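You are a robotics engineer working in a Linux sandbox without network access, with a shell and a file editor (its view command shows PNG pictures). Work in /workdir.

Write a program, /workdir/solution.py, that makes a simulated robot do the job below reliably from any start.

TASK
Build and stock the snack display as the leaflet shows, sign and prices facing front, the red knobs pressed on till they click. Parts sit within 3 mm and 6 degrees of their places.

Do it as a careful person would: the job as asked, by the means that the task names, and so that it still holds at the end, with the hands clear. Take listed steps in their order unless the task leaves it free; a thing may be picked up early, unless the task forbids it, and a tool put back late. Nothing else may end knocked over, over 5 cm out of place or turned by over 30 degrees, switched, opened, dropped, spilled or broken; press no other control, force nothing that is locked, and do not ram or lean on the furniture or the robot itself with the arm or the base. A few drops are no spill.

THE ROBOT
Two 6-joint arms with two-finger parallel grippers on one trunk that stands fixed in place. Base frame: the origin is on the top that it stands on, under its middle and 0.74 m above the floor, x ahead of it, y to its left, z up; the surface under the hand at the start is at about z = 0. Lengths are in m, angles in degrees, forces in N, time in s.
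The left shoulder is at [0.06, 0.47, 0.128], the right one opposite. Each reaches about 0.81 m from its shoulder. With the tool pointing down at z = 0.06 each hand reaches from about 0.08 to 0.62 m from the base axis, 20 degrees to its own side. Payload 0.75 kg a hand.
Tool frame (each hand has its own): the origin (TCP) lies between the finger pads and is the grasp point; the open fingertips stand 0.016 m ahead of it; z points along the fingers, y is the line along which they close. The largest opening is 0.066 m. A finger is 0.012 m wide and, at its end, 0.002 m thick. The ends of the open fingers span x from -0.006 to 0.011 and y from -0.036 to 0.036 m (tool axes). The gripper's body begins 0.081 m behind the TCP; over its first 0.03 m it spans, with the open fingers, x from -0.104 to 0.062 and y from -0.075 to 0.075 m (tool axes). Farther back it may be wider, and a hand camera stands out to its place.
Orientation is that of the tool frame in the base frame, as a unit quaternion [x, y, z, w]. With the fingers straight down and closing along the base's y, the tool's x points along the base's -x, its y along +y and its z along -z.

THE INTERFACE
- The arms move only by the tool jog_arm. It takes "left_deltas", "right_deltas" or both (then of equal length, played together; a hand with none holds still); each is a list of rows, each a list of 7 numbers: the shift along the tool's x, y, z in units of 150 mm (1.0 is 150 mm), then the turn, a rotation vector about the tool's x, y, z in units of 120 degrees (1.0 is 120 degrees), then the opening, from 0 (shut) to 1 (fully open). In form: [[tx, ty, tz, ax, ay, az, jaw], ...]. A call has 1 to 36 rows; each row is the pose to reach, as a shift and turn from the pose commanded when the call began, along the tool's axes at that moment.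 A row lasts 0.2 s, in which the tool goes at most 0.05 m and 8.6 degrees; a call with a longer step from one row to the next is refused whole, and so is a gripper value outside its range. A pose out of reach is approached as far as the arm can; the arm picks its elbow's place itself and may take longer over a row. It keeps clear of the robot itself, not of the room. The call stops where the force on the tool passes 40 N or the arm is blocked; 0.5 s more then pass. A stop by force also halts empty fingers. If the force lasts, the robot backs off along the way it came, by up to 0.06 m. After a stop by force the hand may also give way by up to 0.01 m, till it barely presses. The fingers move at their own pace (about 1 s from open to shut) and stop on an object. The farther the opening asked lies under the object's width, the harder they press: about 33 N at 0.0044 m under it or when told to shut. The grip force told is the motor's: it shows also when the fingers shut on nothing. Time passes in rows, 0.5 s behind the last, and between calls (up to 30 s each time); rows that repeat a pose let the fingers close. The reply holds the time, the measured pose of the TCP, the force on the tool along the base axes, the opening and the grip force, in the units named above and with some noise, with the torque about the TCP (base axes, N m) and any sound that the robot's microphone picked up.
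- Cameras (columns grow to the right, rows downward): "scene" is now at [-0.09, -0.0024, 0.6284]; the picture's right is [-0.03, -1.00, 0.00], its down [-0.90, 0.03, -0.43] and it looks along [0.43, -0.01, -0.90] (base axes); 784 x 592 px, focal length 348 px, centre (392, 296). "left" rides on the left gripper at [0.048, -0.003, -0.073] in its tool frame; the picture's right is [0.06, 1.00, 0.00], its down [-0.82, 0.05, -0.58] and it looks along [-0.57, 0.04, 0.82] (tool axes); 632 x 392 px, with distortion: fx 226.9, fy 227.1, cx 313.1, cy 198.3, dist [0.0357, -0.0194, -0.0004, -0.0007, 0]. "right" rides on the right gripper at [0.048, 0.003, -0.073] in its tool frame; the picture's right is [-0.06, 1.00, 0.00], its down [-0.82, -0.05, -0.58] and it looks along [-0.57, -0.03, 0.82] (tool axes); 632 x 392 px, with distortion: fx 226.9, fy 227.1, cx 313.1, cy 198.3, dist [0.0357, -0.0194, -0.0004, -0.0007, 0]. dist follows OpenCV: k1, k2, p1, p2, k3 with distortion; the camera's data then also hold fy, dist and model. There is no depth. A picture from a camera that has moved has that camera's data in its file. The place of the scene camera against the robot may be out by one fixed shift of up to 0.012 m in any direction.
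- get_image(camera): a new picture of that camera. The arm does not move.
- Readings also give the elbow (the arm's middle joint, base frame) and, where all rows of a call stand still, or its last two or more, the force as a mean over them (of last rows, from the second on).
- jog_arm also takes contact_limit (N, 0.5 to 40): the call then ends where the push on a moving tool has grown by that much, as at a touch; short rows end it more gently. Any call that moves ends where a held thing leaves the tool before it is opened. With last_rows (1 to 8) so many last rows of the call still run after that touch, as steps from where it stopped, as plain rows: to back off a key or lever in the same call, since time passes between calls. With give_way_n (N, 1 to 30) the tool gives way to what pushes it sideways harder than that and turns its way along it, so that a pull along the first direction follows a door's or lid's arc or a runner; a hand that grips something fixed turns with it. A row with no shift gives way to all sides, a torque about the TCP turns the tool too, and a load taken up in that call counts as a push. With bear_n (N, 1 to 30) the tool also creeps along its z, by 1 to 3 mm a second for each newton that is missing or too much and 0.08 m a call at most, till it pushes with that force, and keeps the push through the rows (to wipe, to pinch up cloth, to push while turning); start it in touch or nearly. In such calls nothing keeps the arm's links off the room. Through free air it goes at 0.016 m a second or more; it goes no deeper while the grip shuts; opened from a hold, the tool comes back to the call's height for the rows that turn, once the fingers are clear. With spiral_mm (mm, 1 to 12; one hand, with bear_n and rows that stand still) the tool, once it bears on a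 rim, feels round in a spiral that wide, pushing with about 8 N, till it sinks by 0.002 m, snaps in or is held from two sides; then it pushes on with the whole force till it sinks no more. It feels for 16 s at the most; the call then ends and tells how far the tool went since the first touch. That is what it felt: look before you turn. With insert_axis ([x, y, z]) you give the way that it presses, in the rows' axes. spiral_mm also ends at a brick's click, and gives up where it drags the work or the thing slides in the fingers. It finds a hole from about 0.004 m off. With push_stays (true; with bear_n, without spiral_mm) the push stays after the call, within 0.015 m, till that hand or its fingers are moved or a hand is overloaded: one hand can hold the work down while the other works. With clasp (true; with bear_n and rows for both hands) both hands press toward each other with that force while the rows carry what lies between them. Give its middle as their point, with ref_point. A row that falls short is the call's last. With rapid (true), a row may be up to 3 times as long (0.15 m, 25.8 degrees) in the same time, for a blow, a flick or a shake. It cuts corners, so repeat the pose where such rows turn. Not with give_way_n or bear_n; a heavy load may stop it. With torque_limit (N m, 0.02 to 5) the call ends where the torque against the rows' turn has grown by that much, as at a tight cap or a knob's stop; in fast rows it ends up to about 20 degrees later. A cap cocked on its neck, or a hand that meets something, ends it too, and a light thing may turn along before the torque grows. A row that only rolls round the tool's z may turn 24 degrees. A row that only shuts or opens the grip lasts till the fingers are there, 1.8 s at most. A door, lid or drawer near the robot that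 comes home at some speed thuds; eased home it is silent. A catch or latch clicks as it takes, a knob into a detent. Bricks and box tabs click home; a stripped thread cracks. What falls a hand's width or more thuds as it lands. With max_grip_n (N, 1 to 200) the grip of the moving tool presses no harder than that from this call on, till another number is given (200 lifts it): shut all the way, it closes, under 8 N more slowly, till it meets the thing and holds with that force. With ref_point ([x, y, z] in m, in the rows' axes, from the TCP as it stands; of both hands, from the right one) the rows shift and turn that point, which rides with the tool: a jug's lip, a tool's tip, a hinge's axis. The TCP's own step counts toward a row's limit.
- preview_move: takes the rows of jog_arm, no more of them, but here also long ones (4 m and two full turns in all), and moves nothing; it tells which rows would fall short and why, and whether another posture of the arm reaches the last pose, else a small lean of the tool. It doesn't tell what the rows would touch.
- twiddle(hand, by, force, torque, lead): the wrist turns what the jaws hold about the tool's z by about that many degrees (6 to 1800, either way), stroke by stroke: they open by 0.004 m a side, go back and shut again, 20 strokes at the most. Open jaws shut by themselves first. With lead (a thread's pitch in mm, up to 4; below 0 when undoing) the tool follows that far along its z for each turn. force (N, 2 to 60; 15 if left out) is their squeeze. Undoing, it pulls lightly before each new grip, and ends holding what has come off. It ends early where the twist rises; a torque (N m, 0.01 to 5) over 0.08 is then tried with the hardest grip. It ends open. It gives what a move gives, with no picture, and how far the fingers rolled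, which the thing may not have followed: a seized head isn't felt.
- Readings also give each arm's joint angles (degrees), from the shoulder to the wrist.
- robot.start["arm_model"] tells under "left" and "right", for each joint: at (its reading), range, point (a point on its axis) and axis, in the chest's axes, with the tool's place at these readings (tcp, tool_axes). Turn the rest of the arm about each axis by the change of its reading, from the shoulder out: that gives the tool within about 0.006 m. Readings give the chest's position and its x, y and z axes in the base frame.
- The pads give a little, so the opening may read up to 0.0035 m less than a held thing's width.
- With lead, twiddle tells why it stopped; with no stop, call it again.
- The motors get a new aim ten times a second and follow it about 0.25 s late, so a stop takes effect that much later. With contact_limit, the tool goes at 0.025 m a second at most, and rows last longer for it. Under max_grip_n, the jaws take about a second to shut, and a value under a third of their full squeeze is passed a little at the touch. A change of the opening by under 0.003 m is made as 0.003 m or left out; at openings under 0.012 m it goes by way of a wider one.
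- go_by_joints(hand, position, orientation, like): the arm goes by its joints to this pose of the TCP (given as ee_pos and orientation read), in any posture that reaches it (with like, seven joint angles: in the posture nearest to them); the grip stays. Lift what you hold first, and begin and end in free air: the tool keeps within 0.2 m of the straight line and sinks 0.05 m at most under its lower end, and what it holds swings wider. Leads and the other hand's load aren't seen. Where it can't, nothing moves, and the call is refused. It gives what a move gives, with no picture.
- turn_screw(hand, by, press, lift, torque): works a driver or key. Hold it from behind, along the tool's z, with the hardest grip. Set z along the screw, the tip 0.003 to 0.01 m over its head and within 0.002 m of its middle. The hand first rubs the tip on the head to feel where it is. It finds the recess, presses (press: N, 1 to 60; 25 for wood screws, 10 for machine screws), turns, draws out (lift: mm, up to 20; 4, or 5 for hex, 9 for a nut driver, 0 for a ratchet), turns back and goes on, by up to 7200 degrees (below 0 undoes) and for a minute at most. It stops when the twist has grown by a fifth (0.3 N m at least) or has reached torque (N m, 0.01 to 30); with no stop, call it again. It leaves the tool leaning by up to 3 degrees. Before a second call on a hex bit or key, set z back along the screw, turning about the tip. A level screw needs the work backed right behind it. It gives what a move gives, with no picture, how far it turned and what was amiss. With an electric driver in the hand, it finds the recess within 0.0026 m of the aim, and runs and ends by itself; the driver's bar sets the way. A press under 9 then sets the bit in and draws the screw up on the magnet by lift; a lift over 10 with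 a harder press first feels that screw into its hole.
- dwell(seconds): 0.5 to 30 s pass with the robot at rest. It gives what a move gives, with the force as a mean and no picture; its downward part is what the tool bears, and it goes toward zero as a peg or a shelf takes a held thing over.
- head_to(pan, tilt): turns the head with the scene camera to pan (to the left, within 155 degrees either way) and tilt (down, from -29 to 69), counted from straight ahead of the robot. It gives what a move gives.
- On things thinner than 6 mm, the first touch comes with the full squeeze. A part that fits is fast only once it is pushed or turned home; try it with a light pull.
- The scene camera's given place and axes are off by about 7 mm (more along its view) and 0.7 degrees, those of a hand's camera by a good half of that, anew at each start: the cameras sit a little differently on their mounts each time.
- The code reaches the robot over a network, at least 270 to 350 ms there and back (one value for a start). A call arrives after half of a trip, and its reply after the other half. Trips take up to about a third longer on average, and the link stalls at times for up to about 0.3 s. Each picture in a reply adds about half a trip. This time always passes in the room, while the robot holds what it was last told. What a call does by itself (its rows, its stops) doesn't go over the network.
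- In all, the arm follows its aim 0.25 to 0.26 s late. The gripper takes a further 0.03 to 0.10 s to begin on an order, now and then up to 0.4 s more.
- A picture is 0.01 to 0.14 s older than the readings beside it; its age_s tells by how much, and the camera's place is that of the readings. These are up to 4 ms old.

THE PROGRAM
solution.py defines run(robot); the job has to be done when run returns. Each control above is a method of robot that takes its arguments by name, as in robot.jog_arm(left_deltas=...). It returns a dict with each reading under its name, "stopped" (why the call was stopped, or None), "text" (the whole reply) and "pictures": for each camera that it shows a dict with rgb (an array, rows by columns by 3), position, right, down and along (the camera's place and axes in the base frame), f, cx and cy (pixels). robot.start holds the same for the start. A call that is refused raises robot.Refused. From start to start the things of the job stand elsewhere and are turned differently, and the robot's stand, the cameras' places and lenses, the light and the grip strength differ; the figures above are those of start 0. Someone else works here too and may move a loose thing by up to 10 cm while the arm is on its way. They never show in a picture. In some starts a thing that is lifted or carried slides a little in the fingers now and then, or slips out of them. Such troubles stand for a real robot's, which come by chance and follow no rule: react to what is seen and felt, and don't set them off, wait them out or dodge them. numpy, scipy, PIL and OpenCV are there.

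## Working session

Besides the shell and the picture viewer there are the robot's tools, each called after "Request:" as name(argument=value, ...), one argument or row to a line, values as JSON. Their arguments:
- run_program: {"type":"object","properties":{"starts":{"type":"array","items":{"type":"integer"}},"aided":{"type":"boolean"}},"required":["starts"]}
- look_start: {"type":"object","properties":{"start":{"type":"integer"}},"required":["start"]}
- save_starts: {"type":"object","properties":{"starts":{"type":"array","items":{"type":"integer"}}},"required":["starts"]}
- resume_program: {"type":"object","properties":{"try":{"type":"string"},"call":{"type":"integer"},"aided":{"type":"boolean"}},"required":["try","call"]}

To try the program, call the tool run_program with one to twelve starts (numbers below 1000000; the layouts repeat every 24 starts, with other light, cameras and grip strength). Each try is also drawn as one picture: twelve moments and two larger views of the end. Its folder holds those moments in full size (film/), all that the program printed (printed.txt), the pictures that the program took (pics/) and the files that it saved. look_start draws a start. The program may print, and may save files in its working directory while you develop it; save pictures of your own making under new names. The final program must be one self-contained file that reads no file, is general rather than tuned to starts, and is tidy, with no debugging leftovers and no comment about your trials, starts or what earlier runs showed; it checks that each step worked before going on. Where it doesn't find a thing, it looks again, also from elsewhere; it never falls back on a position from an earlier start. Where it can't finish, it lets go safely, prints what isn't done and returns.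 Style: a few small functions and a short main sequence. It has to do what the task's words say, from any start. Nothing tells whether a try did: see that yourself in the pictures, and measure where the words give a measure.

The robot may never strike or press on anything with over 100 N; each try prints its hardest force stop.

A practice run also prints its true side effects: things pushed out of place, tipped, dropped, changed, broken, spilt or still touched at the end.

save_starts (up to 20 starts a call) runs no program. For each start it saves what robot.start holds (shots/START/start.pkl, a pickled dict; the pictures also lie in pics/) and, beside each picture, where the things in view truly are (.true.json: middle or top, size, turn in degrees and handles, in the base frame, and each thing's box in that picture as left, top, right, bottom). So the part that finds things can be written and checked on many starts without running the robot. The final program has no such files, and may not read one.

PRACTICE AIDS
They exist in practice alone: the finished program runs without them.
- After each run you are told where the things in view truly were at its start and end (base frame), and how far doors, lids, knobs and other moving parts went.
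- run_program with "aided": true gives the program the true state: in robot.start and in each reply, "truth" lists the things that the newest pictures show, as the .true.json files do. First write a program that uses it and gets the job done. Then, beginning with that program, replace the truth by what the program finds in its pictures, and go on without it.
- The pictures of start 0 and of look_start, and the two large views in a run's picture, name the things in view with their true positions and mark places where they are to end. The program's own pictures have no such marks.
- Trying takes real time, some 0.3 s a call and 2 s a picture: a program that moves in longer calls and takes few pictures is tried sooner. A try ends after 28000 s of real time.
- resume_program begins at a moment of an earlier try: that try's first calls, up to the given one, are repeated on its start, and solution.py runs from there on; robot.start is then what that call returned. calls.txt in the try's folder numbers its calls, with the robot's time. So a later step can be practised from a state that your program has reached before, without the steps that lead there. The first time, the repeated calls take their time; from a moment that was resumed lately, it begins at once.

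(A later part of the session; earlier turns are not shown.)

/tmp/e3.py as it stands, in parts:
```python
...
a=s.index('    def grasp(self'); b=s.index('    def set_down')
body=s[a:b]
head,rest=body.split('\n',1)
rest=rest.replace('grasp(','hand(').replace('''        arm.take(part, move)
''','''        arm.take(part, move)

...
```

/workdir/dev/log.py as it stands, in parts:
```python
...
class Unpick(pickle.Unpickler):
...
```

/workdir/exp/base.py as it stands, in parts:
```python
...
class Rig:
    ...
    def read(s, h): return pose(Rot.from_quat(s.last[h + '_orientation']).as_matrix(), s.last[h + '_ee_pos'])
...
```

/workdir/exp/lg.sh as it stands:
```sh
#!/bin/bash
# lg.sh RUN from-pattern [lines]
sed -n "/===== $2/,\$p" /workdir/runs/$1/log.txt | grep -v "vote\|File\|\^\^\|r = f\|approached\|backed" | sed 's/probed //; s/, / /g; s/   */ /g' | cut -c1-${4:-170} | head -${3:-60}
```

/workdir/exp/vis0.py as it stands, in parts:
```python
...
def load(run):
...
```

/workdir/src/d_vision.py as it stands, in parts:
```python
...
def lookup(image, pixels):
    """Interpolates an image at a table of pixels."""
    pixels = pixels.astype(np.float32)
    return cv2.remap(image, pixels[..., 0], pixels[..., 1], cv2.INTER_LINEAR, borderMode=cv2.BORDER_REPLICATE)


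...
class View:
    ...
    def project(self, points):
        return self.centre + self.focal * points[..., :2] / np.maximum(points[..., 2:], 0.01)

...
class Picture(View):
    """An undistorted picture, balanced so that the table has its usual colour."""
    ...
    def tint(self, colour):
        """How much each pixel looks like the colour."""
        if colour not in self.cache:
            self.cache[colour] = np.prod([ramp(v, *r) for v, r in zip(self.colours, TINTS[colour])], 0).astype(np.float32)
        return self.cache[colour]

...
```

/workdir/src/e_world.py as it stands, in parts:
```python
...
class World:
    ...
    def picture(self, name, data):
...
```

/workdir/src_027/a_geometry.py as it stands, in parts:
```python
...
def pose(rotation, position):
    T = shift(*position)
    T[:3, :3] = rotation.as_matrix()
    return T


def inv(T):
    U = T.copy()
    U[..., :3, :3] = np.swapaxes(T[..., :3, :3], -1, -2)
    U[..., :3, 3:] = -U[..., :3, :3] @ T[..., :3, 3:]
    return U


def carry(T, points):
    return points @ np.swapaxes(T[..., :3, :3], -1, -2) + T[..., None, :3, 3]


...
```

```bash
cd /workdir && exp/lg.sh 027_start53 "upper green bag" 45 220; echo ------; sed -n '/ 616 /,$p' runs/027_start50/log.txt | grep -v "vote\|approached" | sed 's/probed //; s/, / /g; s/   */ /g' | cut -c1-200 | head -90
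```

```text
 320 678.5 ===== upper green bag
 320 678.5 glance
 321 678.5 look
 321 678.5 sits [-0.2 -2.1 -0.3 0.9 -0. 0.4] True
 323 690.4 pick green bag [ 231. -304. 40.] right w52@0,61 lean-20 cost2.7
 324 692.0 grip 66.0 -> 66.0 0.1 tool moved [0.7 0.5 0.8]
 327 698.7 look green_bag:ok(e0.89 p0.95 s2 n155 d1.4/0.3)
 329 705.1 grip 0.0 -> 47.1 5.1 tool moved [-0. 0.1 0.1]
 331 707.1 look green_bag:ok(e0.83 p0.98 s12 n192 d1.5/1.5)
 331 707.1 in hand [ 0.1 -2.5 0.3 1.5 -0.2 0.1]
 331 707.1 insert [-4.5 4.5 8.7 9.9 4.5 0. ]
 334 717.0 look plinth:ok(e0.95 p0.10 s1 n27 d0.4/0.2) shelf:ok(e0.74 p1.00 s1 n677 d0.4/0.3) green_bag:ok(e0.71 p1.00 s0 n193 d0.3/0.2)
 334 717.0 [-7.0 4.5 18.7 11.1 3.9 0.2] F [0.8 4.3 1.2] came over
 335 720.4 [-2.3 3.8 9.2 9.3 4.0 -0.2] F [-2.1 -5.8 -2.2] lined up False
 337 722.0 look plinth:unseen shelf:ok(e0.77 p1.00 s1 n716 d0.5/0.0) green_bag:okWW(e0.80 p1.00 s0 n189 d3.0/1.7)
 337 722.0 [-6.1 6.1 7.8 11.6 4.4 -0.2] F [-0.9 -6.1 -1.9] lined up False
 339 725.1 look plinth:ok(e0.96 p0.24 s4 n30 d1.0/0.2) header:NO(e0.14 p0.00 s0 n86 d0.3/0.0) shelf:ok(e0.75 p1.00 s0 n713 d0.1/0.0) green_bag:ok(e0.80 p1.00 s0 n189 d0.0/0.1)
 339 725.1 [-4.2 4.7 10.9 9.8 4.8 0.2] F [-2.2 -7.0 -1.3] lined up True
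 345 732.4 look plinth:ok(e0.95 p0.96 s2 n43 d0.6/0.1) shelf:ok(e0.72 p1.00 s0 n741 d0.4/0.1) green_bag:ok(e0.81 p1.00 s3 n157 d1.1/1.2)
 345 732.4 roll [-3.7,4.0,7.9] [-0.8,-0.1,2.4] [1.3,-1.5,-0.3] [1.2,-1.2,-3.8] [-0.2,-0.7,-4.5]
 345 732.4 [-0.3 -1.0 -4.3 -1.1 -0.0 -0.0] F [-3.8 -9.0 1.1] rolled True
 347 735.8 look plinth:ok(e0.96 p0.94 s0 n38 d0.4/0.1) shelf:NOW(e0.39 p0.99 s10 n754 d5.6/1.3) green_bag:okW(e0.82 p0.96 s15 n210 d17.1/18.6)
 349 740.3 look plinth:unseen shelf:NOW(e0.41 p1.00 s10 n573 d8.7/0.7) green_bag:okW(e0.76 p0.88 s31 n174 d23.2/29.0)
 349 740.3 [1.4 -12.0 -1.9 -28.1 1.0 -0.1] F [2.6 8.9 3.7] sunk False
 351 746.8 look plinth:unseen header:NO(e0.11 p0.27 s4 n120 d2.1/0.1) shelf:unseen green_bag:okWW(e0.48 p0.63 s7 n113 d23.5/16.7) knob:NO(e0.00 p0.00 s0 n59 d0.0/0.0)
 351 746.8 [52.1 67.2 -11.7 -6.7 2.2 -10.2] F [-2.9 -5.3 0.1] lined up False
 352 749.2 recover
 353 751.6 glance
 354 751.6 look header:NO(e0.23 p0.22 s1 n73 d0.5/0.2) knob:NO(e0.10 p0.11 s0 n26 d0.1/0.0) mast:NO(e0.39 p0.72 s0 n28 d0.1/0.0)
 355 760.5 glance
 356 760.5 look header:NO(e0.19 p0.25 s1 n133 d0.2/0.4) shelf:NO(e0.76 p1.00 s53 n249 d2.9/1.1) green_bag:NO(e0.36 p0.96 s13 n80 d3.7/1.4) knob:NO(e0.18 p0.00 s0 n27 d0.0/0.0) knob:NO(e0.10 p0.00 s0 n27 d0.0/0.0) mast:NO
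 356 760.5 set down
 358 767.2 look green_bag:okW(e0.84 p0.92 s4 n107 d6.9/5.1)
 361 773.5 grip 66.0 -> 66.0 0.1 tool moved [-0.6 -0.3 -2.4]
 363 775.7 look green_bag:ok(e0.91 p0.87 s2 n122 d1.9/0.3)
 363 775.7 ===== upper green bag
 363 775.7 glance
 364 775.7 look header:NO(e0.22 p0.26 s2 n133 d0.5/0.2) knob:NO(e0.19 p0.00 s0 n27 d0.2/0.0) knob:NO(e0.08 p0.00 s0 n26 d0.0/0.0) mast:NO(e0.06 p0.00 s0 n29 d0.0/0.0) mast:NO(e0.39 p0.00 s0 n32 d0.1/0.0)
 365 787.6 pick green bag [ 90. 132. 40.] left w26@-2,37 lean-30 cost3.9 to [0.52 0.41]
 366 789.0 grip 40.0 -> 39.6 0.0 tool moved [-0. -0.3 0.3]
 368 794.2 look green_bag:ok(e0.69 p0.74 s4 n171 d1.5/0.7)
 370 797.2 look green_bag:ok(e0.67 p0.75 s1 n205 d0.6/0.1)
 373 804.7 grip 0.0 -> 23.7 4.3 tool moved [0.1 0.1 0. ]
 375 806.8 look green_bag:ok(e0.65 p0.92 s4 n185 d1.1/1.4)
 375 806.8 in hand [-1.4 0.1 0.9 0.1 -1. 0.9]
------
 616 1299.0 look plinth:ok(e0.94 p0.90 s0 n148 d0.1/0.0) green_bag:ok(e0.87 p0.99 s1 n131 d1.2/0.5)
 616 1299.0 sits [ 1.1 0.6 0.4 0.4 -0.2 -0.2] True
 616 1299.0 ===== lower pink bag
 616 1299.0 glance
 617 1299.0 look
 617 1299.0 sits [ 0.3 -0.5 -2.1 0.1 -0. 0.1] True
 617 1299.0 pick pink bag [502. -72. 40.] right w52@0,76 lean-20 cost2.7
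 619 1305.9 grip 66.0 -> 66.0 0.1 tool moved [-0.1 -0. -0. ]
 621 1312.4 look pink_bag:okW(e0.45 p0.79 s11 n147 d6.9/1.7)
 626 1324.5 grip 0.0 -> 50.8 9.6 tool moved [-1.2 -0.5 -3.6]
 628 1326.6 look pink_bag:okWW(e0.64 p0.85 s15 n173 d3.5/13.4)
 628 1326.6 in hand [-0.9 3.5 4.2 -7.3 0.5 11. ]
 628 1326.6 insert [-4.5 4.5 11.6 16.5 7.5 0. ]
 630 1334.7 look plinth:ok(e0.85 p0.77 s1 n91 d0.3/0.1) shelf:ok(e0.91 p0.53 s1 n520 d0.6/0.1) pink_bag:ok(e0.67 p0.90 s11 n175 d2.0/0.9)
 630 1334.7 [-22.1 4.4 33.2 20.9 6.7 -0.0] F [-0.4 -0.8 -2.2] came over
 631 1338.4 [-5.9 5.7 22.7 16.8 7.4 0.4] F [-2.2 -4.2 -0.3] lined up False
 633 1340.1 look plinth:ok(e0.80 p0.98 s1 n129 d0.2/0.1) shelf:ok(e0.89 p0.42 s1 n514 d0.5/0.0) pink_bag:ok(e0.68 p0.91 s0 n174 d0.2/0.1) knob:NO(e0.39 p0.31 s0 n34 d0.3/0.1)
 633 1340.1 [-3.0 5.9 11.4 16.6 7.1 0.1] F [-2.4 -4.3 -1.4] lined up True
 639 1349.4 look plinth:ok(e0.73 p0.69 s1 n275 d0.2/0.1) shelf:ok(e0.85 p0.38 s1 n496 d0.3/0.3) pink_bag:okW(e0.78 p0.95 s9 n147 d5.2/3.9)
 639 1349.4 roll [-3.7,3.3,7.0] [-0.7,0.1,2.0] [1.6,-2.1,-0.8] [2.7,-0.7,-3.4] [2.3,0.9,-6.2]
 639 1349.4 [2.5 -1.8 -2.0 2.4 0.1 -3.4] F [-1.2 -3.3 1.8] rolled False
 641 1354.3 look plinth:ok(e0.80 p0.93 s0 n89 d0.1/0.1) shelf:ok(e0.88 p0.41 s0 n546 d0.4/0.0) pink_bag:okW(e0.72 p0.88 s1 n183 d2.6/3.4)
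 641 1354.3 [-3.1 3.2 9.9 13.3 7.2 0.1] F [-1.6 -3.8 1.4] lined up False
 643 1358.1 look plinth:ok(e0.81 p0.87 s0 n79 d0.1/0.1) shelf:ok(e0.89 p0.43 s0 n532 d0.3/0.1) pink_bag:ok(e0.71 p0.84 s0 n183 d0.2/0.1) knob:NO(e0.42 p0.25 s0 n53 d0.2/0.1)
 643 1358.1 [-3.7 3.3 10.6 16.5 7.5 0.5] F [-1.1 -3.1 0.0] lined up True
 649 1366.9 look plinth:ok(e0.83 p0.69 s0 n151 d0.2/0.1) shelf:ok(e0.86 p0.38 s1 n551 d0.6/0.2) pink_bag:okW(e0.82 p0.95 s2 n151 d2.6/2.3)
 649 1366.9 roll [-2.8,3.2,6.7] [-1.4,1.1,3.6] [-0.2,0.4,0.5] [0.1,1.6,-1.6] [1.9,4.0,-3.7]
 649 1366.9 [2.1 2.2 -2.1 -0.1 -0.0 -1.9] F [-0.3 -2.6 3.8] rolled False
 650 1372.4 [-5.1 -3.9 17.7 -16.8 7.3 -0.1] F [1.1 4.7 1.0] lined up False
 652 1374.1 look plinth:ok(e0.79 p0.70 s1 n239 d0.3/0.1) shelf:ok(e0.82 p0.38 s1 n494 d0.5/0.2) pink_bag:okW(e0.86 p0.69 s2 n172 d4.3/2.7)
 652 1374.1 [-4.4 -6.1 7.2 -14.4 6.9 -1.2] F [2.8 4.7 -0.4] lined up False
 654 1378.2 look plinth:ok(e0.82 p0.62 s1 n214 d0.1/0.1) shelf:ok(e0.82 p0.38 s0 n495 d0.2/0.1) pink_bag:ok(e0.82 p0.87 s11 n168 d1.6/1.5)
 654 1378.2 [-1.6 -3.8 10.7 -15.0 7.0 -0.1] F [2.4 5.5 0.0] lined up False
 656 1382.0 look plinth:ok(e0.80 p0.67 s1 n249 d0.3/0.0) shelf:ok(e0.86 p0.37 s1 n459 d0.2/0.1) pink_bag:ok(e0.85 p0.87 s0 n167 d0.2/0.1)
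 656 1382.0 [-2.6 -7.0 10.1 -16.4 6.9 -0.0] F [2.6 5.7 0.7] lined up False
 662 1390.3 look plinth:ok(e0.82 p0.58 s0 n156 d0.1/0.1) shelf:ok(e0.88 p0.37 s0 n518 d0.3/0.1) pink_bag:ok(e0.82 p0.87 s0 n132 d0.6/0.4)
 662 1390.3 roll [-4.1,-2.6,7.6] [0.6,-1.0,4.2] [1.9,0.9,1.2] [1.7,1.5,-2.8] [3.0,-0.2,-6.6]
 662 1390.3 [4.0 -1.2 -7.3 -0.2 -0.6 0.3] F [1.9 3.9 -0.6] rolled True
 664 1393.9 look plinth:ok(e0.85 p0.53 s0 n130 d0.0/0.1) shelf:ok(e0.84 p0.36 s1 n564 d0.3/0.1) pink_bag:okW(e0.60 p0.49 s6 n177 d9.5/9.4)
 666 1398.3 look plinth:ok(e0.86 p0.86 s0 n67 d0.2/0.0) shelf:ok(e0.83 p0.39 s0 n570 d0.3/0.0) pink_bag:okW(e0.84 p0.78 s8 n152 d8.4/4.6)
 666 1398.3 [4.4 -1.6 -2.8 -1.4 -0.5 -3.7] F [1.0 3.7 2.8] sunk False
 668 1402.8 look plinth:ok(e0.88 p0.39 s0 n99 d0.1/0.0) shelf:ok(e0.82 p0.34 s1 n546 d0.4/0.1) pink_bag:ok(e0.86 p0.69 s3 n179 d0.3/1.6)
 668 1402.8 [-3.9 -3.8 12.4 -16.8 6.8 -1.3] F [2.6 3.8 0.0] lined up True
 674 1411.8 look plinth:ok(e0.94 p0.29 s1 n18 d0.3/0.0) shelf:ok(e0.89 p0.10 s2 n567 d0.7/0.3) pink_bag:ok(e0.84 p0.23 s2 n136 d1.0/0.9)
 674 1411.8 roll [-3.3,-3.6,9.1] [-0.3,-2.0,3.7] [2.4,0.5,0.3] [0.8,1.7,-2.2] [0.9,2.2,-7.3]
 674 1411.8 [1.7 4.0 -7.9 1.5 -0.6 -0.2] F [2.2 5.0 -0.3] rolled True
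 676 1415.3 look plinth:ok(e0.87 p0.06 s2 n65 d0.4/0.1) shelf:ok(e0.87 p0.02 s3 n552 d0.7/0.3) pink_bag:okW(e0.82 p0.21 s4 n113 d9.7/6.2)
 676 1415.3 [2.3 7.5 -22.5 6.2 -1.3 0.4] F [0.8 1.4 2.5] sunk False
 677 1421.2 [6.3 -5.6 18.9 -9.9 -4.7 -0.1] F [1.0 4.7 -0.4] lined up False
 679 1422.9 look plinth:ok(e0.91 p0.59 s1 n119 d0.4/0.1) shelf:ok(e0.86 p0.35 s2 n507 d0.4/0.4) pink_bag:ok(e0.79 p0.86 s14 n166 d3.5/3.0)
 679 1422.9 [5.8 -2.2 10.6 -6.8 -5.1 -0.3] F [0.6 3.9 0.5] lined up False
 681 1427.0 look plinth:ok(e0.88 p0.69 s0 n161 d0.2/0.0) shelf:ok(e0.85 p0.38 s0 n494 d0.1/0.1) pink_bag:ok(e0.81 p0.87 s0 n163 d0.3/0.2)
 681 1427.0 [6.2 -5.3 7.2 -9.7 -4.6 -0.2] F [1.6 4.5 1.0] lined up False
 683 1430.3 look plinth:ok(e0.90 p0.74 s1 n150 d0.2/0.1) shelf:ok(e0.83 p0.38 s0 n519 d0.2/0.0) pink_bag:ok(e0.82 p0.86 s0 n163 d0.1/0.2)
 683 1430.3 [5.4 -4.2 9.9 -9.6 -4.4 -0.2] F [0.7 3.7 0.3] lined up True
 689 1439.0 look plinth:ok(e0.88 p0.88 s1 n89 d0.2/0.1) shelf:ok(e0.83 p0.34 s0 n550 d0.3/0.1) pink_bag:ok(e0.80 p0.82 s0 n124 d0.2/0.1)
 689 1439.0 roll [3.0,-4.2,2.3] [1.6,-0.1,0.7] [-1.3,1.4,-1.3] [-2.4,1.0,-6.4] [-1.9,1.5,-7.1]
 689 1439.0 [-1.0 1.1 -7.5 0.4 -0.1 0.4] F [1.4 4.4 1.9] rolled True
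 691 1442.6 look plinth:ok(e0.89 p0.83 s1 n72 d0.3/0.1) shelf:ok(e0.79 p0.33 s1 n552 d0.4/0.1) pink_bag:okW(e0.70 p0.72 s3 n136 d9.7/8.4)
 693 1446.6 look plinth:ok(e0.96 p0.36 s0 n17 d0.1/0.0) shelf:ok(e0.80 p0.08 s1 n523 d0.5/0.0) pink_bag:okW(e0.86 p0.71 s2 n142 d5.8/6.3)
 693 1446.6 [-0.8 -2.1 -9.2 -5.3 -0.1 0.1] F [2.4 4.5 2.6] sunk False
 695 1451.3 look plinth:ok(e0.88 p0.11 s0 n21 d0.1/0.0) shelf:ok(e0.83 p0.03 s1 n526 d0.5/0.1) pink_bag:ok(e0.68 p0.48 s1 n184 d0.4/0.4)
 695 1451.3 [3.9 -4.3 10.1 -9.2 -4.6 -0.1] F [1.0 2.9 1.6] lined up True
 701 1460.5 look plinth:unseen shelf:ok(e0.79 p0.00 s1 n525 d0.4/0.1) pink_bag:ok(e0.83 p0.41 s0 n142 d0.6/0.4)
 701 1460.5 roll [2.8,-2.7,4.5] [1.4,-1.3,2.3] [-1.6,0.5,-2.0] [-0.2,1.1,-4.2] [0.4,0.0,-8.7]
 701 1460.5 [1.2 -0.3 -9.1 -0.2 -0.1 -0.0] F [1.3 1.2 4.0] rolled True
 703 1463.8 look plinth:unseen shelf:ok(e0.77 p0.00 s1 n525 d0.4/0.1) pink_bag:okW(e0.75 p0.42 s2 n106 d4.7/4.3) green_bag:NO(e0.36 p0.26 s0 n49 d0.0/0.0)
 705 1467.2 look plinth:unseen shelf:ok(e0.79 p0.00 s1 n512 d0.3/0.1) pink_bag:okW(e0.75 p0.55 s4 n103 d6.3/6.2)
 705 1467.2 [3.0 -0.9 -8.9 -5.6 0.1 -0.5] F [0.9 1.1 5.9] sunk False
 706 1472.0 [5.1 -4.5 17.5 -9.8 -4.8 -0.0] F [1.2 0.6 2.0] lined up False
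 708 1473.8 look plinth:unseen shelf:ok(e0.83 p0.00 s1 n412 d0.3/0.3) pink_bag:okW(e0.70 p0.54 s5 n145 d5.8/4.9)
 708 1473.8 [5.6 -4.0 14.2 -14.6 -4.7 -0.2] F [-0.4 1.5 2.3] lined up False
 710 1477.3 look plinth:ok(e0.96 p0.00 s1 n18 d0.2/0.1) shelf:ok(e0.85 p0.00 s0 n541 d0.4/0.1) pink_bag:ok(e0.71 p0.56 s0 n145 d0.1/0.3)
 710 1477.3 [6.9 -4.9 8.3 -9.8 -4.6 0.2] F [-0.1 0.7 0.6] lined up False
 712 1481.3 look plinth:ok(e0.95 p0.00 s0 n21 d0.1/0.0) shelf:ok(e0.79 p0.00 s2 n518 d0.7/0.1) pink_bag:ok(e0.71 p0.48 s0 n145 d0.2/0.2)
 712 1481.3 [2.4 -3.2 6.1 -9.7 -4.0 -0.1] F [-0.7 0.2 1.5] lined up False
 718 1490.2 look plinth:ok(e0.94 p0.00 s1 n18 d0.3/0.1) shelf:ok(e0.77 p0.00 s1 n458 d0.6/0.1) pink_bag:ok(e0.80 p0.38 s11 n107 d3.0/2.5)
 718 1490.2 roll [3.4,-3.6,5.9] [1.0,-1.4,1.5] [-0.7,0.7,-1.5] [-0.5,2.4,-1.9] [-0.3,4.2,-2.1]
 718 1490.2 [0.4 1.4 -3.6 -1.6 -0.0 -0.3] F [-0.9 2.6 6.6] rolled False
 720 1494.4 look plinth:unseen shelf:ok(e0.85 p0.00 s3 n410 d0.6/0.5) pink_bag:okW(e0.73 p0.43 s1 n144 d1.8/3.1) knob:NO(e0.40 p0.39 s1 n49 d0.3/0.1)
 720 1494.4 [5.5 -4.3 8.7 -12.6 -4.6 -0.6] F [0.1 1.5 2.0] lined up True
 726 1503.6 look plinth:unseen shelf:ok(e0.77 p0.00 s2 n435 d1.1/0.3) pink_bag:ok(e0.77 p0.33 s14 n106 d2.8/1.8)
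 726 1503.6 roll [4.5,-2.7,5.1] [0.5,-1.1,2.4] [-2.2,1.2,-0.3] [-1.9,2.1,-2.1] [-2.4,3.9,-2.4]
 726 1503.6 [-0.7 1.6 -4.9 -0.7 0.1 -0.5] F [0.4 2.3 6.7] rolled True
 728 1506.7 look plinth:ok(e0.90 p0.00 s1 n30 d0.3/0.1) shelf:ok(e0.70 p0.00 s1 n458 d0.3/0.3) pink_bag:okW(e0.74 p0.29 s2 n95 d4.0/6.0)
 730 1510.5 look plinth:ok(e0.76 p0.00 s3 n98 d0.7/0.3) shelf:ok(e0.62 p0.00 s5 n448 d0.7/0.5) pink_bag:ok(e0.63 p0.08 s3 n87 d1.2/0.4)
 730 1510.5 [0.8 2.8 -11.8 0.3 0.1 -0.4] F [0.7 3.1 4.6] sunk True
 730 1510.5 leave; in hand [ 0.1 -19.4 39.4 -51.5 0.1 -0. ]
 731 1514.8 grip 62.0 -> 62.0 0.0 tool moved [-1. -1.2 -0.4]
 733 1517.0 look plinth:ok(e0.75 p0.00 s3 n166 d0.7/0.2) shelf:NO(e0.58 p0.00 s4 n547 d0.7/0.4) pink_bag:NO(e0.40 p0.01 s3 n97 d2.2/3.8)
```

```bash
cd /workdir && cat exp/st.py; cat exp/ed.py; cat exp/regain.py; ls runs/027_start50 | head -20; ls runs/027_start50/pics | head; ls dev
```

```text
exec(open('/workdir/exp/lib.py').read())
exec(open('/workdir/dev/log.py').read().split('class Counted')[0])
def state(d,n): return Unpick(gzip.open((d if d.startswith('/') else '/workdir/runs/'+d)+'/state%04d.pkl'%n,'rb')).load()
def six(T): x = step_of(T); return np.r_[x[:3] / MM, x[3:] / DEG].round(1)
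def why(w,part,place,rise=LIFT,play=PICK_PLAY,n=6):
    room=Room.of(w,[part]); out=[]
    for side in SIDES:
        for g in GRIPS[part.kind]:
            T=place@ALIKE[part.kind]@g.pose
            S=np.stack([T,T@shift(z=-g.back),shift(z=rise)@T],1); q=readings(w,side,S)
            over=np.nan_to_num(np.maximum(JOINT_LOW-q,q-JOINT_HIGH-AT_A_PINCH),nan=9).max(1)/DEG
            for k in range(len(T)):
                if over[k].max()<25:
                    a,b=arm_gaps(room,side,inverse(side,S[k]),opening_for(g.width,play)); G=g.pose
                    out.append((max(over[k].max(),3-a.min()/MM,-b.min()/MM*2),side,round(g.width/MM),(G[[0,2],3]/MM).round(),round(np.arctan2(G[2,0],-G[2,2])/DEG),'over',over[k].round(),'palm',(a/MM).round(),'tips',(b/MM).round(1)))
    for o in sorted(out,key=lambda o:o[0])[:n]: print(*o[1:])
def shot(d,n):
    d=d if d.startswith('/') else '/workdir/runs/'+d
    w,data,cam,subj=Unpick(gzip.open(d+'/w%04d.pkl'%n,'rb')).load(); k=sorted(glob.glob(d+'/w*.pkl')).index(d+'/w%04d.pkl'%n)
    F=[f for f in sorted(glob.glob(d+"/pics/*.png"),key=lambda f:int(f.split("/")[-1].split("_")[0])) if "/000_" not in f]
    return w,Picture(dict(data,rgb=cv2.imread(F[k])[:,:,::-1].copy()),cam),subj
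def sub(f, a, b, n=1):
    f='/workdir/'+f; s=open(f).read(); assert s.count(a)>=1, (f,a[:70]); assert n==0 or s.count(a)==n, (f,a[:70],s.count(a)); open(f,'w').write(s.replace(a,b))
A,B,C,V,W,F,G,H=['src/'+n+'.py' for n in 'a_geometry b_parts c_belief d_vision e_world f_plan g_arm h_job'.split()]
"""python exp/regain.py RUN lo hi: replays tracking with the present balance, and compares with the logged verdicts"""
exec(open('/workdir/exp/st.py').read())
import sys,re
d='/workdir/runs/'+sys.argv[1]; lo,hi=map(int,sys.argv[2:4])
F=[f for f in sorted(glob.glob(d+"/pics/*.png"),key=lambda f:int(f.split("/")[-1].split("_")[0])) if "/000_" not in f]
log={int(l.split()[0]):l for l in open(d+'/log.txt') if '  look' in l}
H={}; old=[];new=[]
for f,wf in zip(F,sorted(glob.glob(d+'/w*.pkl'))):
    n=int(wf[-8:-4]); name=f[:-4].split('_')[-1]; rgb=cv2.imread(f)[:,:,::-1].copy(); h=H.setdefault(name,[])
    if not lo<=n<=hi or name=='scene': balance(cv2.resize(rgb.astype('f4'),None,fx=.25,fy=.25,interpolation=cv2.INTER_AREA),h); continue
    w,data,cam,subj=Unpick(gzip.open(wf,'rb')).load(); g0=getattr(cam,'gain',np.ones(3)); cam.gains=h; p=Picture(dict(data,rgb=rgb),cam)
    fits={}; f0=World.thorough_fit
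    def tf(self,p,a): fits[a]=r=f0(self,p,a); return r
    World.thorough_fit=tf; v=w.track(p,subj); World.thorough_fit=f0
    for a in subj:
        m=re.search(str(a).replace(' ','_')+r':(ok|NO)W*\(e([\d.]+) p([\d.]+)',log.get(n,''))
        if m and a in v and [str(s) for s in subj].count(str(a))==1:
            old.append((m[1]=='ok',float(m[2]),float(m[3]))); new.append((bool(v[a]),fits[a].edges,fits[a].paint))
            if old[-1][0]!=new[-1][0]: print(n,a,'gain was',g0.round(1),old[-1],'->',np.round(new[-1],2))
print(len(old),np.mean(old,0).round(3),np.mean(new,0).round(3))
calls.txt
film
film.png
follows.pkl
log.txt
o0006.jpg
o0008.jpg
o0010.jpg
o0013.jpg
o0017.jpg
o0020.jpg
o0023.jpg
o0025.jpg
o0027.jpg
o0030.jpg
o0031.jpg
o0034.jpg
o0040.jpg
o0043.jpg
o0046.jpg
000_left.json
000_left.png
000_right.json
000_right.png
000_scene.json
000_scene.png
008_scene.json
008_scene.png
011_right.json
011_right.png
KEEP
log.py
only.py
selfcol.py
steep.py
steps.py
```

```bash
cd /workdir && export OMP_NUM_THREADS=1 && cat exp/lib.py; cat > exp/wall.py <<'E'
exec(open('/workdir/exp/st.py').read())
def find_wall(picture):
    ahead, aside = np.meshgrid(np.arange(0.5, 0.9, 0.002), np.arange(-0.5, 0.51, 0.02))
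    pixels = picture.project(carry(inv(picture.camera.pose()), np.stack([ahead, aside, 0 * ahead], -1)))
    wood = lookup(picture.tint('table'), pixels)
    return ahead[0], wood, pixels
tiles=[]
for d in sorted(glob.glob('/workdir/runs/022_*')+glob.glob('/workdir/runs/027_*')):
    n=int(sorted(glob.glob(d+'/w*.pkl'))[0][-8:-4])
    w,data,cam,subj=Unpick(gzip.open(d+'/w%04d.pkl'%n,'rb')).load()
    for c in w.cameras.values(): c.gains=[]
    F=[f for f in sorted(glob.glob(d+"/pics/*.png"),key=lambda f:int(f.split("/")[-1].split("_")[0])) if "/000_" not in f]
    p=Picture(dict(data,rgb=cv2.imread(F[0])[:,:,::-1].copy()),cam)
    x,wood,px=find_wall(p)
    r=[x[np.cumsum(wood[s].mean(0)-t).argmax()] for s in (slice(None),slice(0,22),slice(28,None)) for t in (.15,.25)]
    foot=[l for l in open(d+'/log.txt') if 'leaflet' in l][0].split('leaflet')[1].strip()
    print(d[-11:],np.round(r,3),foot)
    im=np.clip(p.rgb[:200,:,::-1],0,255).astype('u1').copy()
    k=np.cumsum(wood.mean(0)-.15).argmax()
    for u in px[:,k]: cv2.circle(im,tuple(u.round().astype(int)),1,(0,0,255),-1)
    tiles.append(cv2.resize(im,None,fx=.6,fy=.6,interpolation=cv2.INTER_AREA))
cv2.imwrite('/workdir/v/a.jpg',np.vstack([np.hstack(tiles[i:i+3]) for i in range(0,24,3)]))
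E
python exp/wall.py
```

```text
import json,glob,pickle,time,sys
for f in sorted(glob.glob('/workdir/src/[a-y]_*.py')): exec(compile(open(f).read(),f,'exec'))
np.set_printoptions(suppress=True,linewidth=200,precision=2)
def kind_of(n):
    k='shelf' if 'shelf' in n else 'knob' if 'knob' in n else [k for k in SHAPES if k in n][0]
    return k,{'plinth':'black','header':'yellow','shelf':'white','mast':'tan','riser':'tan','knob':'red'}.get(k,n.split()[0])
def readpose(r,h): return pose(Rotation.from_quat(r[h+'_orientation']),r[h+'_ee_pos'])
def loadpic(f): return dict(json.load(open(f[:-4]+'.json')),rgb=cv2.imread(f)[:,:,::-1].copy())
def truth_of(s):
    T={}
    for c in ('scene','left','right'):
        for t in json.load(open(f'/workdir/shots/{s%24}/pics/000_{c}.true.json'))['things']: T[(t['name'],tuple(t['centre']))]=t
    return list(T.values())
def overlay(w,p,parts=None,k=1):
    im=cv2.resize(np.clip(p.rgb[:,:,::-1],0,255).astype('u1'),None,fx=k,fy=k,interpolation=cv2.INTER_CUBIC)
    for a in parts or w.known():
        for u in Outline(p,a.shape,inv(p.camera.pose())@a.pose(),w.screens(p,a)).pixels: cv2.circle(im,tuple(np.round((u+.5)*k-.5).astype(int)),0 if k<3 else 1,(255,255,0) if a.colour!='white' else (255,0,0),-1)
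    return im
def looks(run):
    L=json.load(open(f'/workdir/runs/{run}/log.json')); F=[f for f in sorted(glob.glob(f'/workdir/runs/{run}/pics/*.png')) if '/000_' not in f]
    return list(zip([e for e in L if e['kind']=='look'],F))
def world_of(s):
    st=pickle.load(open(f'/workdir/shots/{s}/start.pkl','rb')); return World({h:inverse(h,readpose(st,h)) for h in SIDES},st['pictures']),st
def mount(c): x=step_of(inv(c.nominal)@c.local); return np.r_[x[:3]/MM,x[3:]/DEG].round(1)
022_start36 [0.71 0.7  0.52 0.52 0.71 0.7 ] ([0.537, -0.085, 0.52, -0.511], 30)
022_start37 [0.69 0.69 0.51 0.5  0.69 0.69] ([0.522, -0.02, 0.515, -0.447], 29)
022_start38 [0.73 0.72 0.54 0.54 0.73 0.73] ([0.521, -0.096, 0.535, -0.523], 30)
022_start39 [0.72 0.72 0.52 0.52 0.72 0.72] ([0.527, -0.123, 0.528, -0.551], 30)
022_start40 [0.72 0.72 0.55 0.52 0.73 0.73] ([0.529, -0.126, 0.529, -0.552], 30)
022_start41 [0.71 0.71 0.52 0.52 0.71 0.71] ([0.528, -0.022, 0.529, -0.448], 29)
022_start42 [0.73 0.73 0.55 0.54 0.73 0.73] ([0.539, -0.0, 0.522, -0.427], 29)
022_start43 [0.74 0.73 0.56 0.56 0.74 0.74] ([0.549, -0.016, 0.547, -0.44], 30)
022_start44 [0.71 0.71 0.52 0.52 0.71 0.71] ([0.528, -0.032, 0.522, -0.46], 30)
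022_start45 [0.73 0.73 0.64 0.53 0.73 0.73] ([0.539, 0.009, 0.528, -0.418], 29)
022_start46 [0.73 0.73 0.73 0.53 0.73 0.73] ([0.523, -0.175, 0.521, -0.601], 30)
022_start47 [0.74 0.74 0.69 0.59 0.74 0.74] ([0.539, 0.026, 0.511, -0.397], 30)
027_start48 [0.69 0.69 0.69 0.5  0.69 0.69] ([0.491, -0.16, 0.471, -0.586], 30)
027_start49 [0.72 0.72 0.53 0.52 0.72 0.72] ([0.532, -0.082, 0.504, -0.509], 30)
027_start50 [0.76 0.76 0.75 0.56 0.76 0.76] ([0.537, -0.137, 0.532, -0.563], 30)
027_start51 [0.74 0.74 0.55 0.54 0.74 0.74] ([0.537, -0.023, 0.533, -0.449], 29)
027_start52 [0.68 0.68 0.5  0.5  0.68 0.68] ([0.467, -0.022, 0.462, -0.447], 30)
027_start53 [0.63 0.62 0.5  0.5  0.63 0.63] ([0.435, -0.008, 0.421, -0.433], 30)
027_start54 [0.66 0.65 0.5  0.5  0.66 0.66] ([0.489, -0.089, 0.47, -0.515], 30)
027_start55 [0.72 0.72 0.52 0.52 0.72 0.72] ([0.529, -0.04, 0.524, -0.466], 29)
027_start56 [0.68 0.68 0.5  0.5  0.68 0.68] ([0.474, -0.077, 0.476, -0.501], 30)
027_start57 [0.74 0.74 0.53 0.53 0.74 0.74] ([0.511, -0.015, 0.507, -0.441], 29)
027_start58 [0.73 0.73 0.53 0.53 0.73 0.73] ([0.51, -0.063, 0.527, -0.489], 29)
027_start59 [0.73 0.73 0.53 0.53 0.73 0.73] ([0.527, -0.021, 0.514, -0.444], 30)
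```

View /workdir/v/a.jpg

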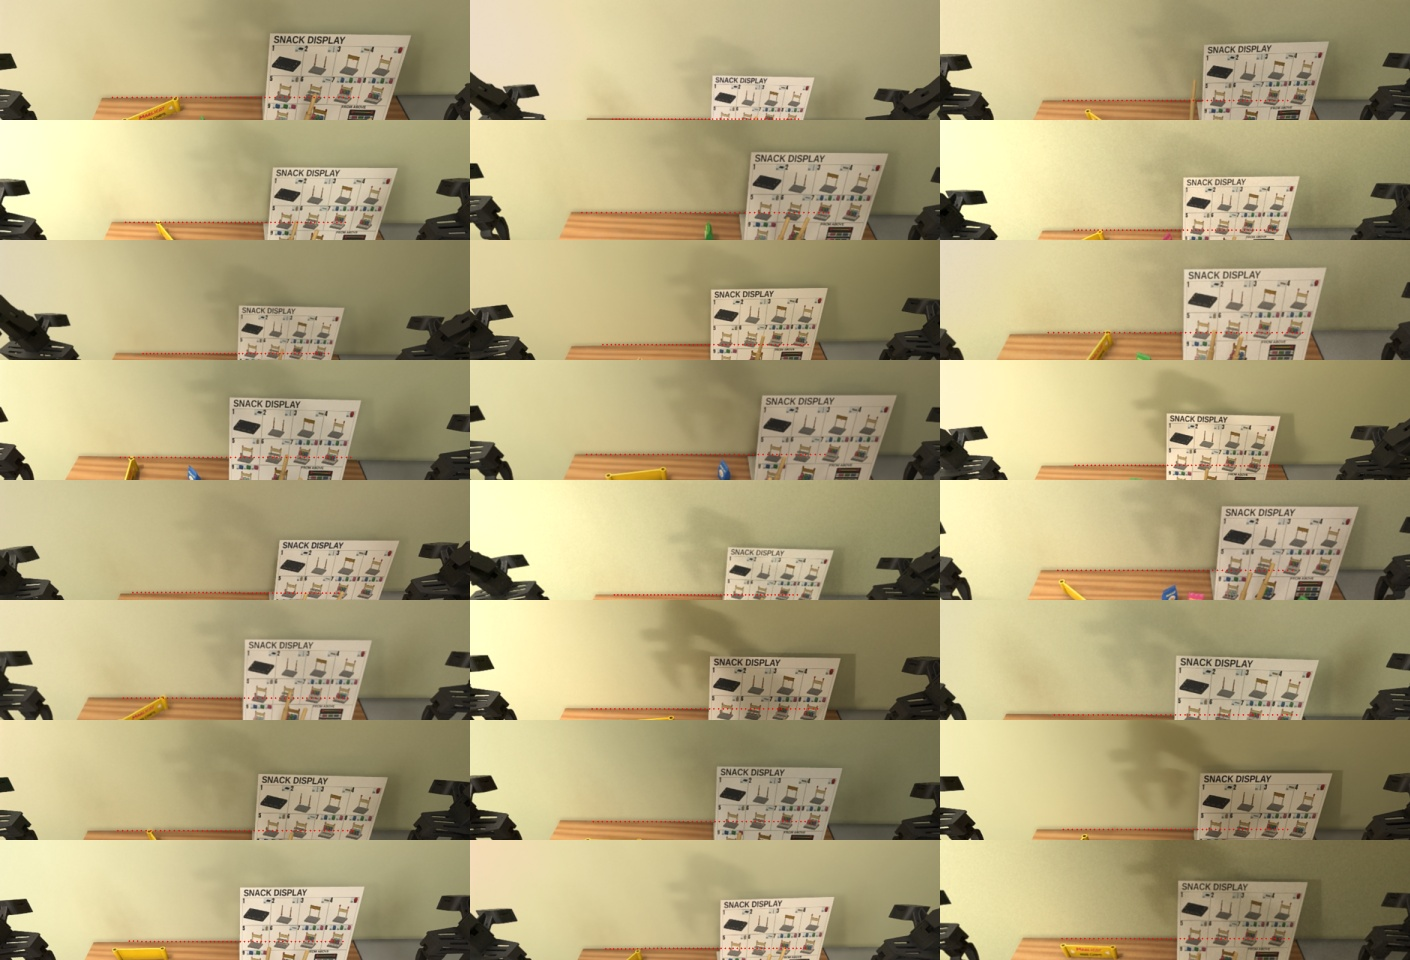

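```bash
cd /workdir && export OMP_NUM_THREADS=1 && cat exp/plan.py && cat exp/mock.py
```

```text
"""planning only: python exp/plan.py layouts..."""
exec(open('/workdir/exp/lib.py').read())
L=pickle.load(open('/workdir/exp/layouts.pkl','rb'))
def name(m): 
    G=m.grip.pose; p=(G@shift(x=2*MM))[:3,3]/MM; return '%s%d@%d,%d/%d'%(m.side[0].upper(),m.grip.width/MM+.5,round(p[0]),round(p[2]),np.arctan2(G[2,0],-G[2,2])/DEG+.5*np.sign(G[2,0]))
for s in [int(a) for a in sys.argv[1:] if a!='-v']:
    w,st=world_of(s); t0=time.time()
    for a,T in zip(w.parts,L[s]['poses']): a.stand(T,1,1)
    p=w.picture('scene',st['pictures']['scene']); w.leaflet=p.project(carry(inv(p.camera.pose()),L[s]['leaf'])),L[s]['lean']
    j=Job.__new__(Job); j.world=w; o=[]; n=0
    seats=leaflet_steps(w)
    for _ in range(8):
        f=foresee(w,seats)
        if not f: break
        o+=['STAGE %s %s(%.0f)'%(f[0],name(f[1]),f[1].cost)]; f[0].stand(f[1].spot,1,1)
    for seat in seats:
        e=''
        for _ in range(4):
            try: a,m=next_move(w,seat)
            except Trouble as t:
                e+=' !!'+str(t); a=[a for a in w.parts if a.kind==seat.kind and seat.colour in (None,a.colour) and not a.seated][0]; break
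            e+=' '+('' if seat.takes(a) else '!CLEAR '+str(a))+name(m)+'(%.0f)'%m.cost
            if m.spot is None: break
            a.stand(m.spot,1,1); n+=1
        a.local=seat.home(w); a.seated=True; seat.part=a; o+=[seat.kind[:3]+e] if '-v' in sys.argv or '!' in e or m.cost>7 or e.count('(')>2 else []
    print(s,'yaw %.0f'%(np.arctan2(w.plinth.pose()[1,0],w.plinth.pose()[0,0])/DEG),'%.0fs'%(time.time()-t0),'regrips',n,'; '.join(o),flush=True)
"""python exp/mock.py LAYOUT [seed]: runs solution.py on a crude kinematic stand-in"""
import sys,pickle,os,time
exec(compile(open(os.environ.get('SOL','/workdir/solution.py')).read(),'solution.py','exec'))
np.set_printoptions(suppress=True,linewidth=200,precision=2)
RGB={'black':(70,70,72),'yellow':(225,185,20),'white':(235,235,230),'pink':(215,75,120),'green':(50,150,50),'blue':(35,85,175),'red':(190,25,22),'tan':(205,170,100)}
EV={k:[int(x) for x in os.environ.get(k.upper(),'').split()] for k in ('drop','move')}
class Mock:
    grabs=0
    class Refused(Exception): pass
    def __init__(s,n,seed=0):
        s.rng=r=np.random.default_rng(seed+n); L=pickle.load(open('/workdir/exp/layouts.pkl','rb'))[n]; st=pickle.load(open(f'/workdir/shots/{n}/start.pkl','rb'))
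        s.T=[T.copy() for T in L['poses']]; s.leaf=L['leaf']; s.data=st['pictures']; s.t=0; s.calls=s.pics=0; s.warn=set(); s.shapes=[SHAPES[k] for k,_ in KIT]
        s.q={h:joints_in(st,h) for h in SIDES}; s.cmd={h:forward(h,s.q[h]) for h in SIDES}; s.w=dict.fromkeys(SIDES,0.066); s.held=dict.fromkeys(SIDES)
        s.off={h:r.normal(0,1.1*DEG,6) for h in SIDES}; s.h=np.array([0.15,.9,0.5,0.3,0.33,0.15])*DEG*r.uniform(.85,1.15,6)
        s.nom={h:inv(s.cmd[h])@pose_of_picture(s.data[h]) for h in SIDES}; s.scene=pose_of_picture(s.data['scene'])
        s.err={c:motion(r.normal(0,[.002]*3+[.003]*3)*(2 if c=='scene' else 1)) for c in s.data}
        s.start=dict(s.reply(),pictures={c:s.render(c) for c in s.data})
    def true(s,h): return forward(h,s.q[h]+s.off[h])
    def reply(s,stopped=None):
        r=dict(stopped=stopped,text='',time=round(s.t,1))
        for h in SIDES:
            T=forward(h,s.q[h]); r.update({h+'_ee_pos':T[:3,3].round(4).tolist(),h+'_orientation':Rotation.from_matrix(T[:3,:3]).as_quat().round(3).tolist(),h+'_width':s.w[h],h+'_contact_force':[0,0,0],h+'_finger_force':0})
        return r
    def render(s,c):
        d=dict(s.data[c]); d.pop('dist',0); C0=s.scene if c=='scene' else forward(c,s.q[c])@s.nom[c]; C=(s.scene if c=='scene' else s.true(c)@s.nom[c])@s.err[c]; M=inv(C)
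        d.update(position=C0[:3,3],right=C0[:3,0],down=C0[:3,1],along=C0[:3,2]); H,W=d['rgb'].shape[:2]; im=np.zeros((2*H,2*W,3),'u1')+np.array([178,130,85],'u1')
        def poly(P,col):
            P=carry(M,P); Q=[]
            for a,b in zip(P,np.roll(P,-1,0)):
                if a[2]>.01: Q.append(a)
                if (a[2]>.01)!=(b[2]>.01): Q.append(a+(b-a)*(.01-a[2])/(b[2]-a[2]))
            if len(Q)>2: Q=np.array(Q); cv2.fillConvexPoly(im,(((d['f']*Q[:,:2]/Q[:,2:]+[d['cx'],d['cy']])*2+.5).clip(-9000,9000)*16).astype('i4'),[float(x) for x in col],8,4)
        a,b=s.leaf; n=np.cross([0,0,1],unit(b-a))*.13+[0,0,.27]; poly(np.array([a,b,b+n,a+n]),(230,230,228))
        items=[(k,T,S,RGB[KIT[k][1]]) for k,(T,S) in enumerate(zip(s.T,s.shapes))]; faces=[]
        if c!='scene': items.append((-1,s.true(c),fingers(s.w[c]),(30,30,32)))
        for k,T,S,col in items:
            eye=(inv(T)@C)[:3,3]; kind=KIT[k][0] if k>=0 else ''
            for j,(P,V) in enumerate(zip(S.planes,S.hulls)):
                dist=9 if kind=='plinth' and j==0 else 1+norm(carry(T,V.mean(0)[None])[0]-C[:3,3])-.3*T[2,3]+.1*(kind=='shelf')-(k<0)-1.5*(kind=='bag' and any(v and v[0]==k for v in s.held.values()))
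                for p in P[P[:,:3]@eye>P[:,3]]:
                    v=V[abs(V@p[:3]-p[3])<3e-6]
                    if len(v)<3: continue
                    u=v-v.mean(0); v=v[np.argsort(np.arctan2(np.cross(u[0],u)@p[:3],u@u[0]))]
                    faces.append((dist,carry(T,v),np.array(RGB['tan'] if kind=='plinth' and j else col)*(.78+.22*(T[:3,:3]@p[:3])@[-.4,.3,.86])))
                if j==0:
                    rims={'plinth':[(disc(12.5,x,78),22) for x in (-98,98)]+[(rect(37,15,x,-82),22) for x in (-66,0,66)],'shelf':[(disc(4.4,x),24) for x in (-108,108)]+[(rect(53,27,x),24) for x in (-66,0,66)]}.get(kind,[])
                    faces+=[(dist-1e-6,carry(T,np.c_[r,np.full(len(r),z)]*MM),np.array(col)*.55) for r,z in rims if eye[2]>z*MM]
                if (kind,j) in (('tag',0),('header',2)) and eye[1]<-.007:
                    x,y,z=(12,-7,(16,29)) if kind=='tag' else (50,-3,(36,47)); faces.append((dist-1e-6,carry(T,np.array([[-x,y,z[0]],[x,y,z[0]],[x,y,z[1]],[-x,y,z[1]]])*MM),(240,240,240) if kind=='tag' else (200,30,30)))
        for _,P,col in sorted(faces,key=lambda f:-f[0]): poly(P,col)
        d['rgb']=np.clip(cv2.GaussianBlur(cv2.resize(im,(W,H),interpolation=cv2.INTER_AREA),(0,0),.7)+s.rng.normal(0,2,(H,W,3)),0,255).astype('u1'); return d
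    def get_image(s,camera): s.t+=.5; s.pics+=1; return dict(pictures={camera:s.render(camera)})
    def head_to(s,pan,tilt):
        s.scene=shift(-.08,0,.64)@spin(Z,pan*DEG)@pose(Rotation.from_matrix([[0,0,1],[-1,0,0],[0,-1,0]]),(0,0,0))@spin(X,-tilt*DEG); return s.reply()
    def preview_move(s,**k): return dict(text='every row is in reach',stopped=None)
    def dwell(s,seconds): return s.reply()
    def free(s,k,R,r):
        room=Room([(np.eye(4),b) for b in BODY_BLOCKS]+[(T,b) for j,(T,S) in enumerate(zip(s.T,s.shapes)) if j!=k and T[2,3]<.005+.02*(k>0) for b in S.blocks])
        while True:
            T=shift(*s.T[k][:2,3]+s.rng.normal(0,r,2))@R
            if room.gaps(carry(T,s.shapes[k].outline)).min()>.01: return T
    def check(s,h):
        k=s.held[h] and s.held[h][0]; m,r=arm_balls(h,s.q[h]+s.off[h],s.w[h])
        for j,(T,S) in enumerate(zip(s.T,s.shapes)):
            if j!=k and norm(T[:3,3]-m[0])<.45:
                g=Room([(T,b) for b in S.blocks]).gaps(m)-r
                if g.min()<-.003 and not (KIT[j][0] in('shelf','bag') and g[PALM].min()>0 and norm((inv(T)@s.true(h))[1:2,3])<.016) and (j,k) not in s.warn: s.warn.add((j,k)); print('   MOCK:',s.calls+s.pics,'arm',h,'ball',g.argmin(),'hits',KIT[j],round(g.min()*1e3,1))
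    def jog_arm(s,left_deltas=None,right_deltas=None,**o):
        h='left' if left_deltas else 'right'; rows=np.array(left_deltas or right_deltas); s.calls+=1; s.t+=.9+.2*len(rows)
        P=s.cmd[h]@motion(rows[:,:6]*([.15]*3+[120*DEG]*3)); D=step_of(inv(np.array([s.cmd[h],*P[:-1]]))@P)
        if len(rows)>36 or norm(D[:,:3]).max()>.05 or norm(D[:,3:]).max()>8.6*DEG or not 0<=rows[:,6].min()<=rows[:,6].max()<=1: raise s.Refused('rows')
        z=None
        if s.held[h]:
            k=s.held[h][0]; kind=KIT[k][0]; U=s.T[k]; r=(inv(s.T[0])@U)[:3,3]/MM
            z=0 if abs(r[0])>130 or abs(r[1])>102 else dict(mast=10,header=151,knob=208,riser=22,shelf=22 if r[1]<0 else 62,bag=30 if r[1]<0 else 70,tag=10)[kind]
        if 'bear_n' in o and kind=='knob': s.T[k]=shift(z=z*MM-U[2,3])@U; s.held[h]=(k,inv(s.true(h))@s.T[k],s.held[h][2]); return dict(s.reply(),heard='snap')
        if 'bear_n' in o:
            s.q[h]=inverse(h,shift(z=z*MM-U[2,3])@forward(h,s.q[h])); s.cmd[h]=forward(h,s.q[h]); s.T[k]=s.true(h)@s.held[h][1]; return s.reply()
        if abs(rows[:,:6]).max()>1e-9: P=P@motion(s.rng.normal(0,[.0003]*3+[.002]*3))
        for T,row in zip(P,rows):
            a=inverse(h,T)
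            if not np.isfinite(a).all() or a[0]>76.3*DEG+s.h[0]: s.cmd[h]=forward(h,s.q[h]); return dict(s.reply(),**{h+' hand out of reach':1})
            s.cmd[h]=T; s.q[h]=np.clip(s.q[h],a-s.h,a+s.h); w=row[6]*.066; E=s.true(h)
            if s.held[h]:
                k,G,wd=s.held[h]; s.T[k]=E@G
                if w>wd:
                    s.held[h]=None; U=s.T[k]
                    if abs(U[2,3]-z*MM)<.008: s.T[k]=shift(*U[:2,3],z*MM)@spin(Z,np.arctan2(U[1,0],U[0,0]))
                elif s.grabs in EV['drop'] and s.T[k][2,3]>.06:
                    EV['drop'].remove(s.grabs); s.held[h]=None; R=RESTING[KIT[k][0]]; s.T[k]=s.free(k,spin(Z,s.rng.uniform(0,6.3))@lay(s.shapes[k],R[s.rng.integers(len(R))]),.06); s.w[h]=0; print('   MOCK: dropped',KIT[k],s.T[k][:3,3],s.T[k][2,:3]); return s.reply('the held thing left the tool')
            elif w<s.w[h]-.002:
                for k,U in enumerate(s.T):
                    if k and norm(U[:3,3]-E[:3,3])<.25:
                        for G,wd in [(g.pose,g.width) for g in GRIPS[KIT[k][0]]]:
                            d=step_of(inv(U@ALIKE[KIT[k][0]]@G)@E); ok=(norm(d[:,:3])<.006)&(norm(d[:,3:])<9*DEG)
                            if ok.any() and w<wd<s.w[h]+.001: s.held[h]=(k,inv(E)@U,wd)
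                s.grabs+=bool(s.held[h])
            for k in list(EV['move']):
                if k>=0 and norm(s.T[k][:3,3]-E[:3,3])<.2 and s.t>100 and not s.held[h] or k<0 and s.grabs==-k and s.held[h]:
                    EV['move'].remove(k); k=max(k,0); R=s.T[k].copy(); R[:2,3]=0; N=s.free(k,R,.05)@inv(s.T[k]); print('   MOCK: moved',KIT[k],N[:3,3])
                    for j in [j for j in range(len(s.T)) if j==k or (k==0 and s.T[j][2,3]>.005 and not any(v and v[0]==j for v in s.held.values()))]: s.T[j]=N@s.T[j]
            s.w[h]=s.held[h][2]-.001 if s.held[h] else w; s.check(h)
            if 'contact_limit' in o and z is not None and s.T[k][2,3]<z*MM: s.cmd[h]=forward(h,s.q[h]); return s.reply('contact')
        return s.reply()
if __name__=='__main__':
    m=Mock(int(sys.argv[1]),int(sys.argv[2]) if len(sys.argv)>2 else 0); D=os.environ.get('D','/tmp/mock'); os.system(f'rm -rf {D}; mkdir -p {D}'); os.chdir(D); t0=time.time(); run(m)
    print('MOCK sim %.0f s, %d calls, %d pictures, cpu %.0f s'%(m.t,m.calls,m.pics,time.time()-t0))
    print(*[f'{KIT[k][0]}{((inv(m.T[0])@T)[:3,3]*1000).round(1).tolist()}' for k,T in enumerate(m.T) if k and norm((inv(m.T[0])@T)[:2,3])<.14])
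```

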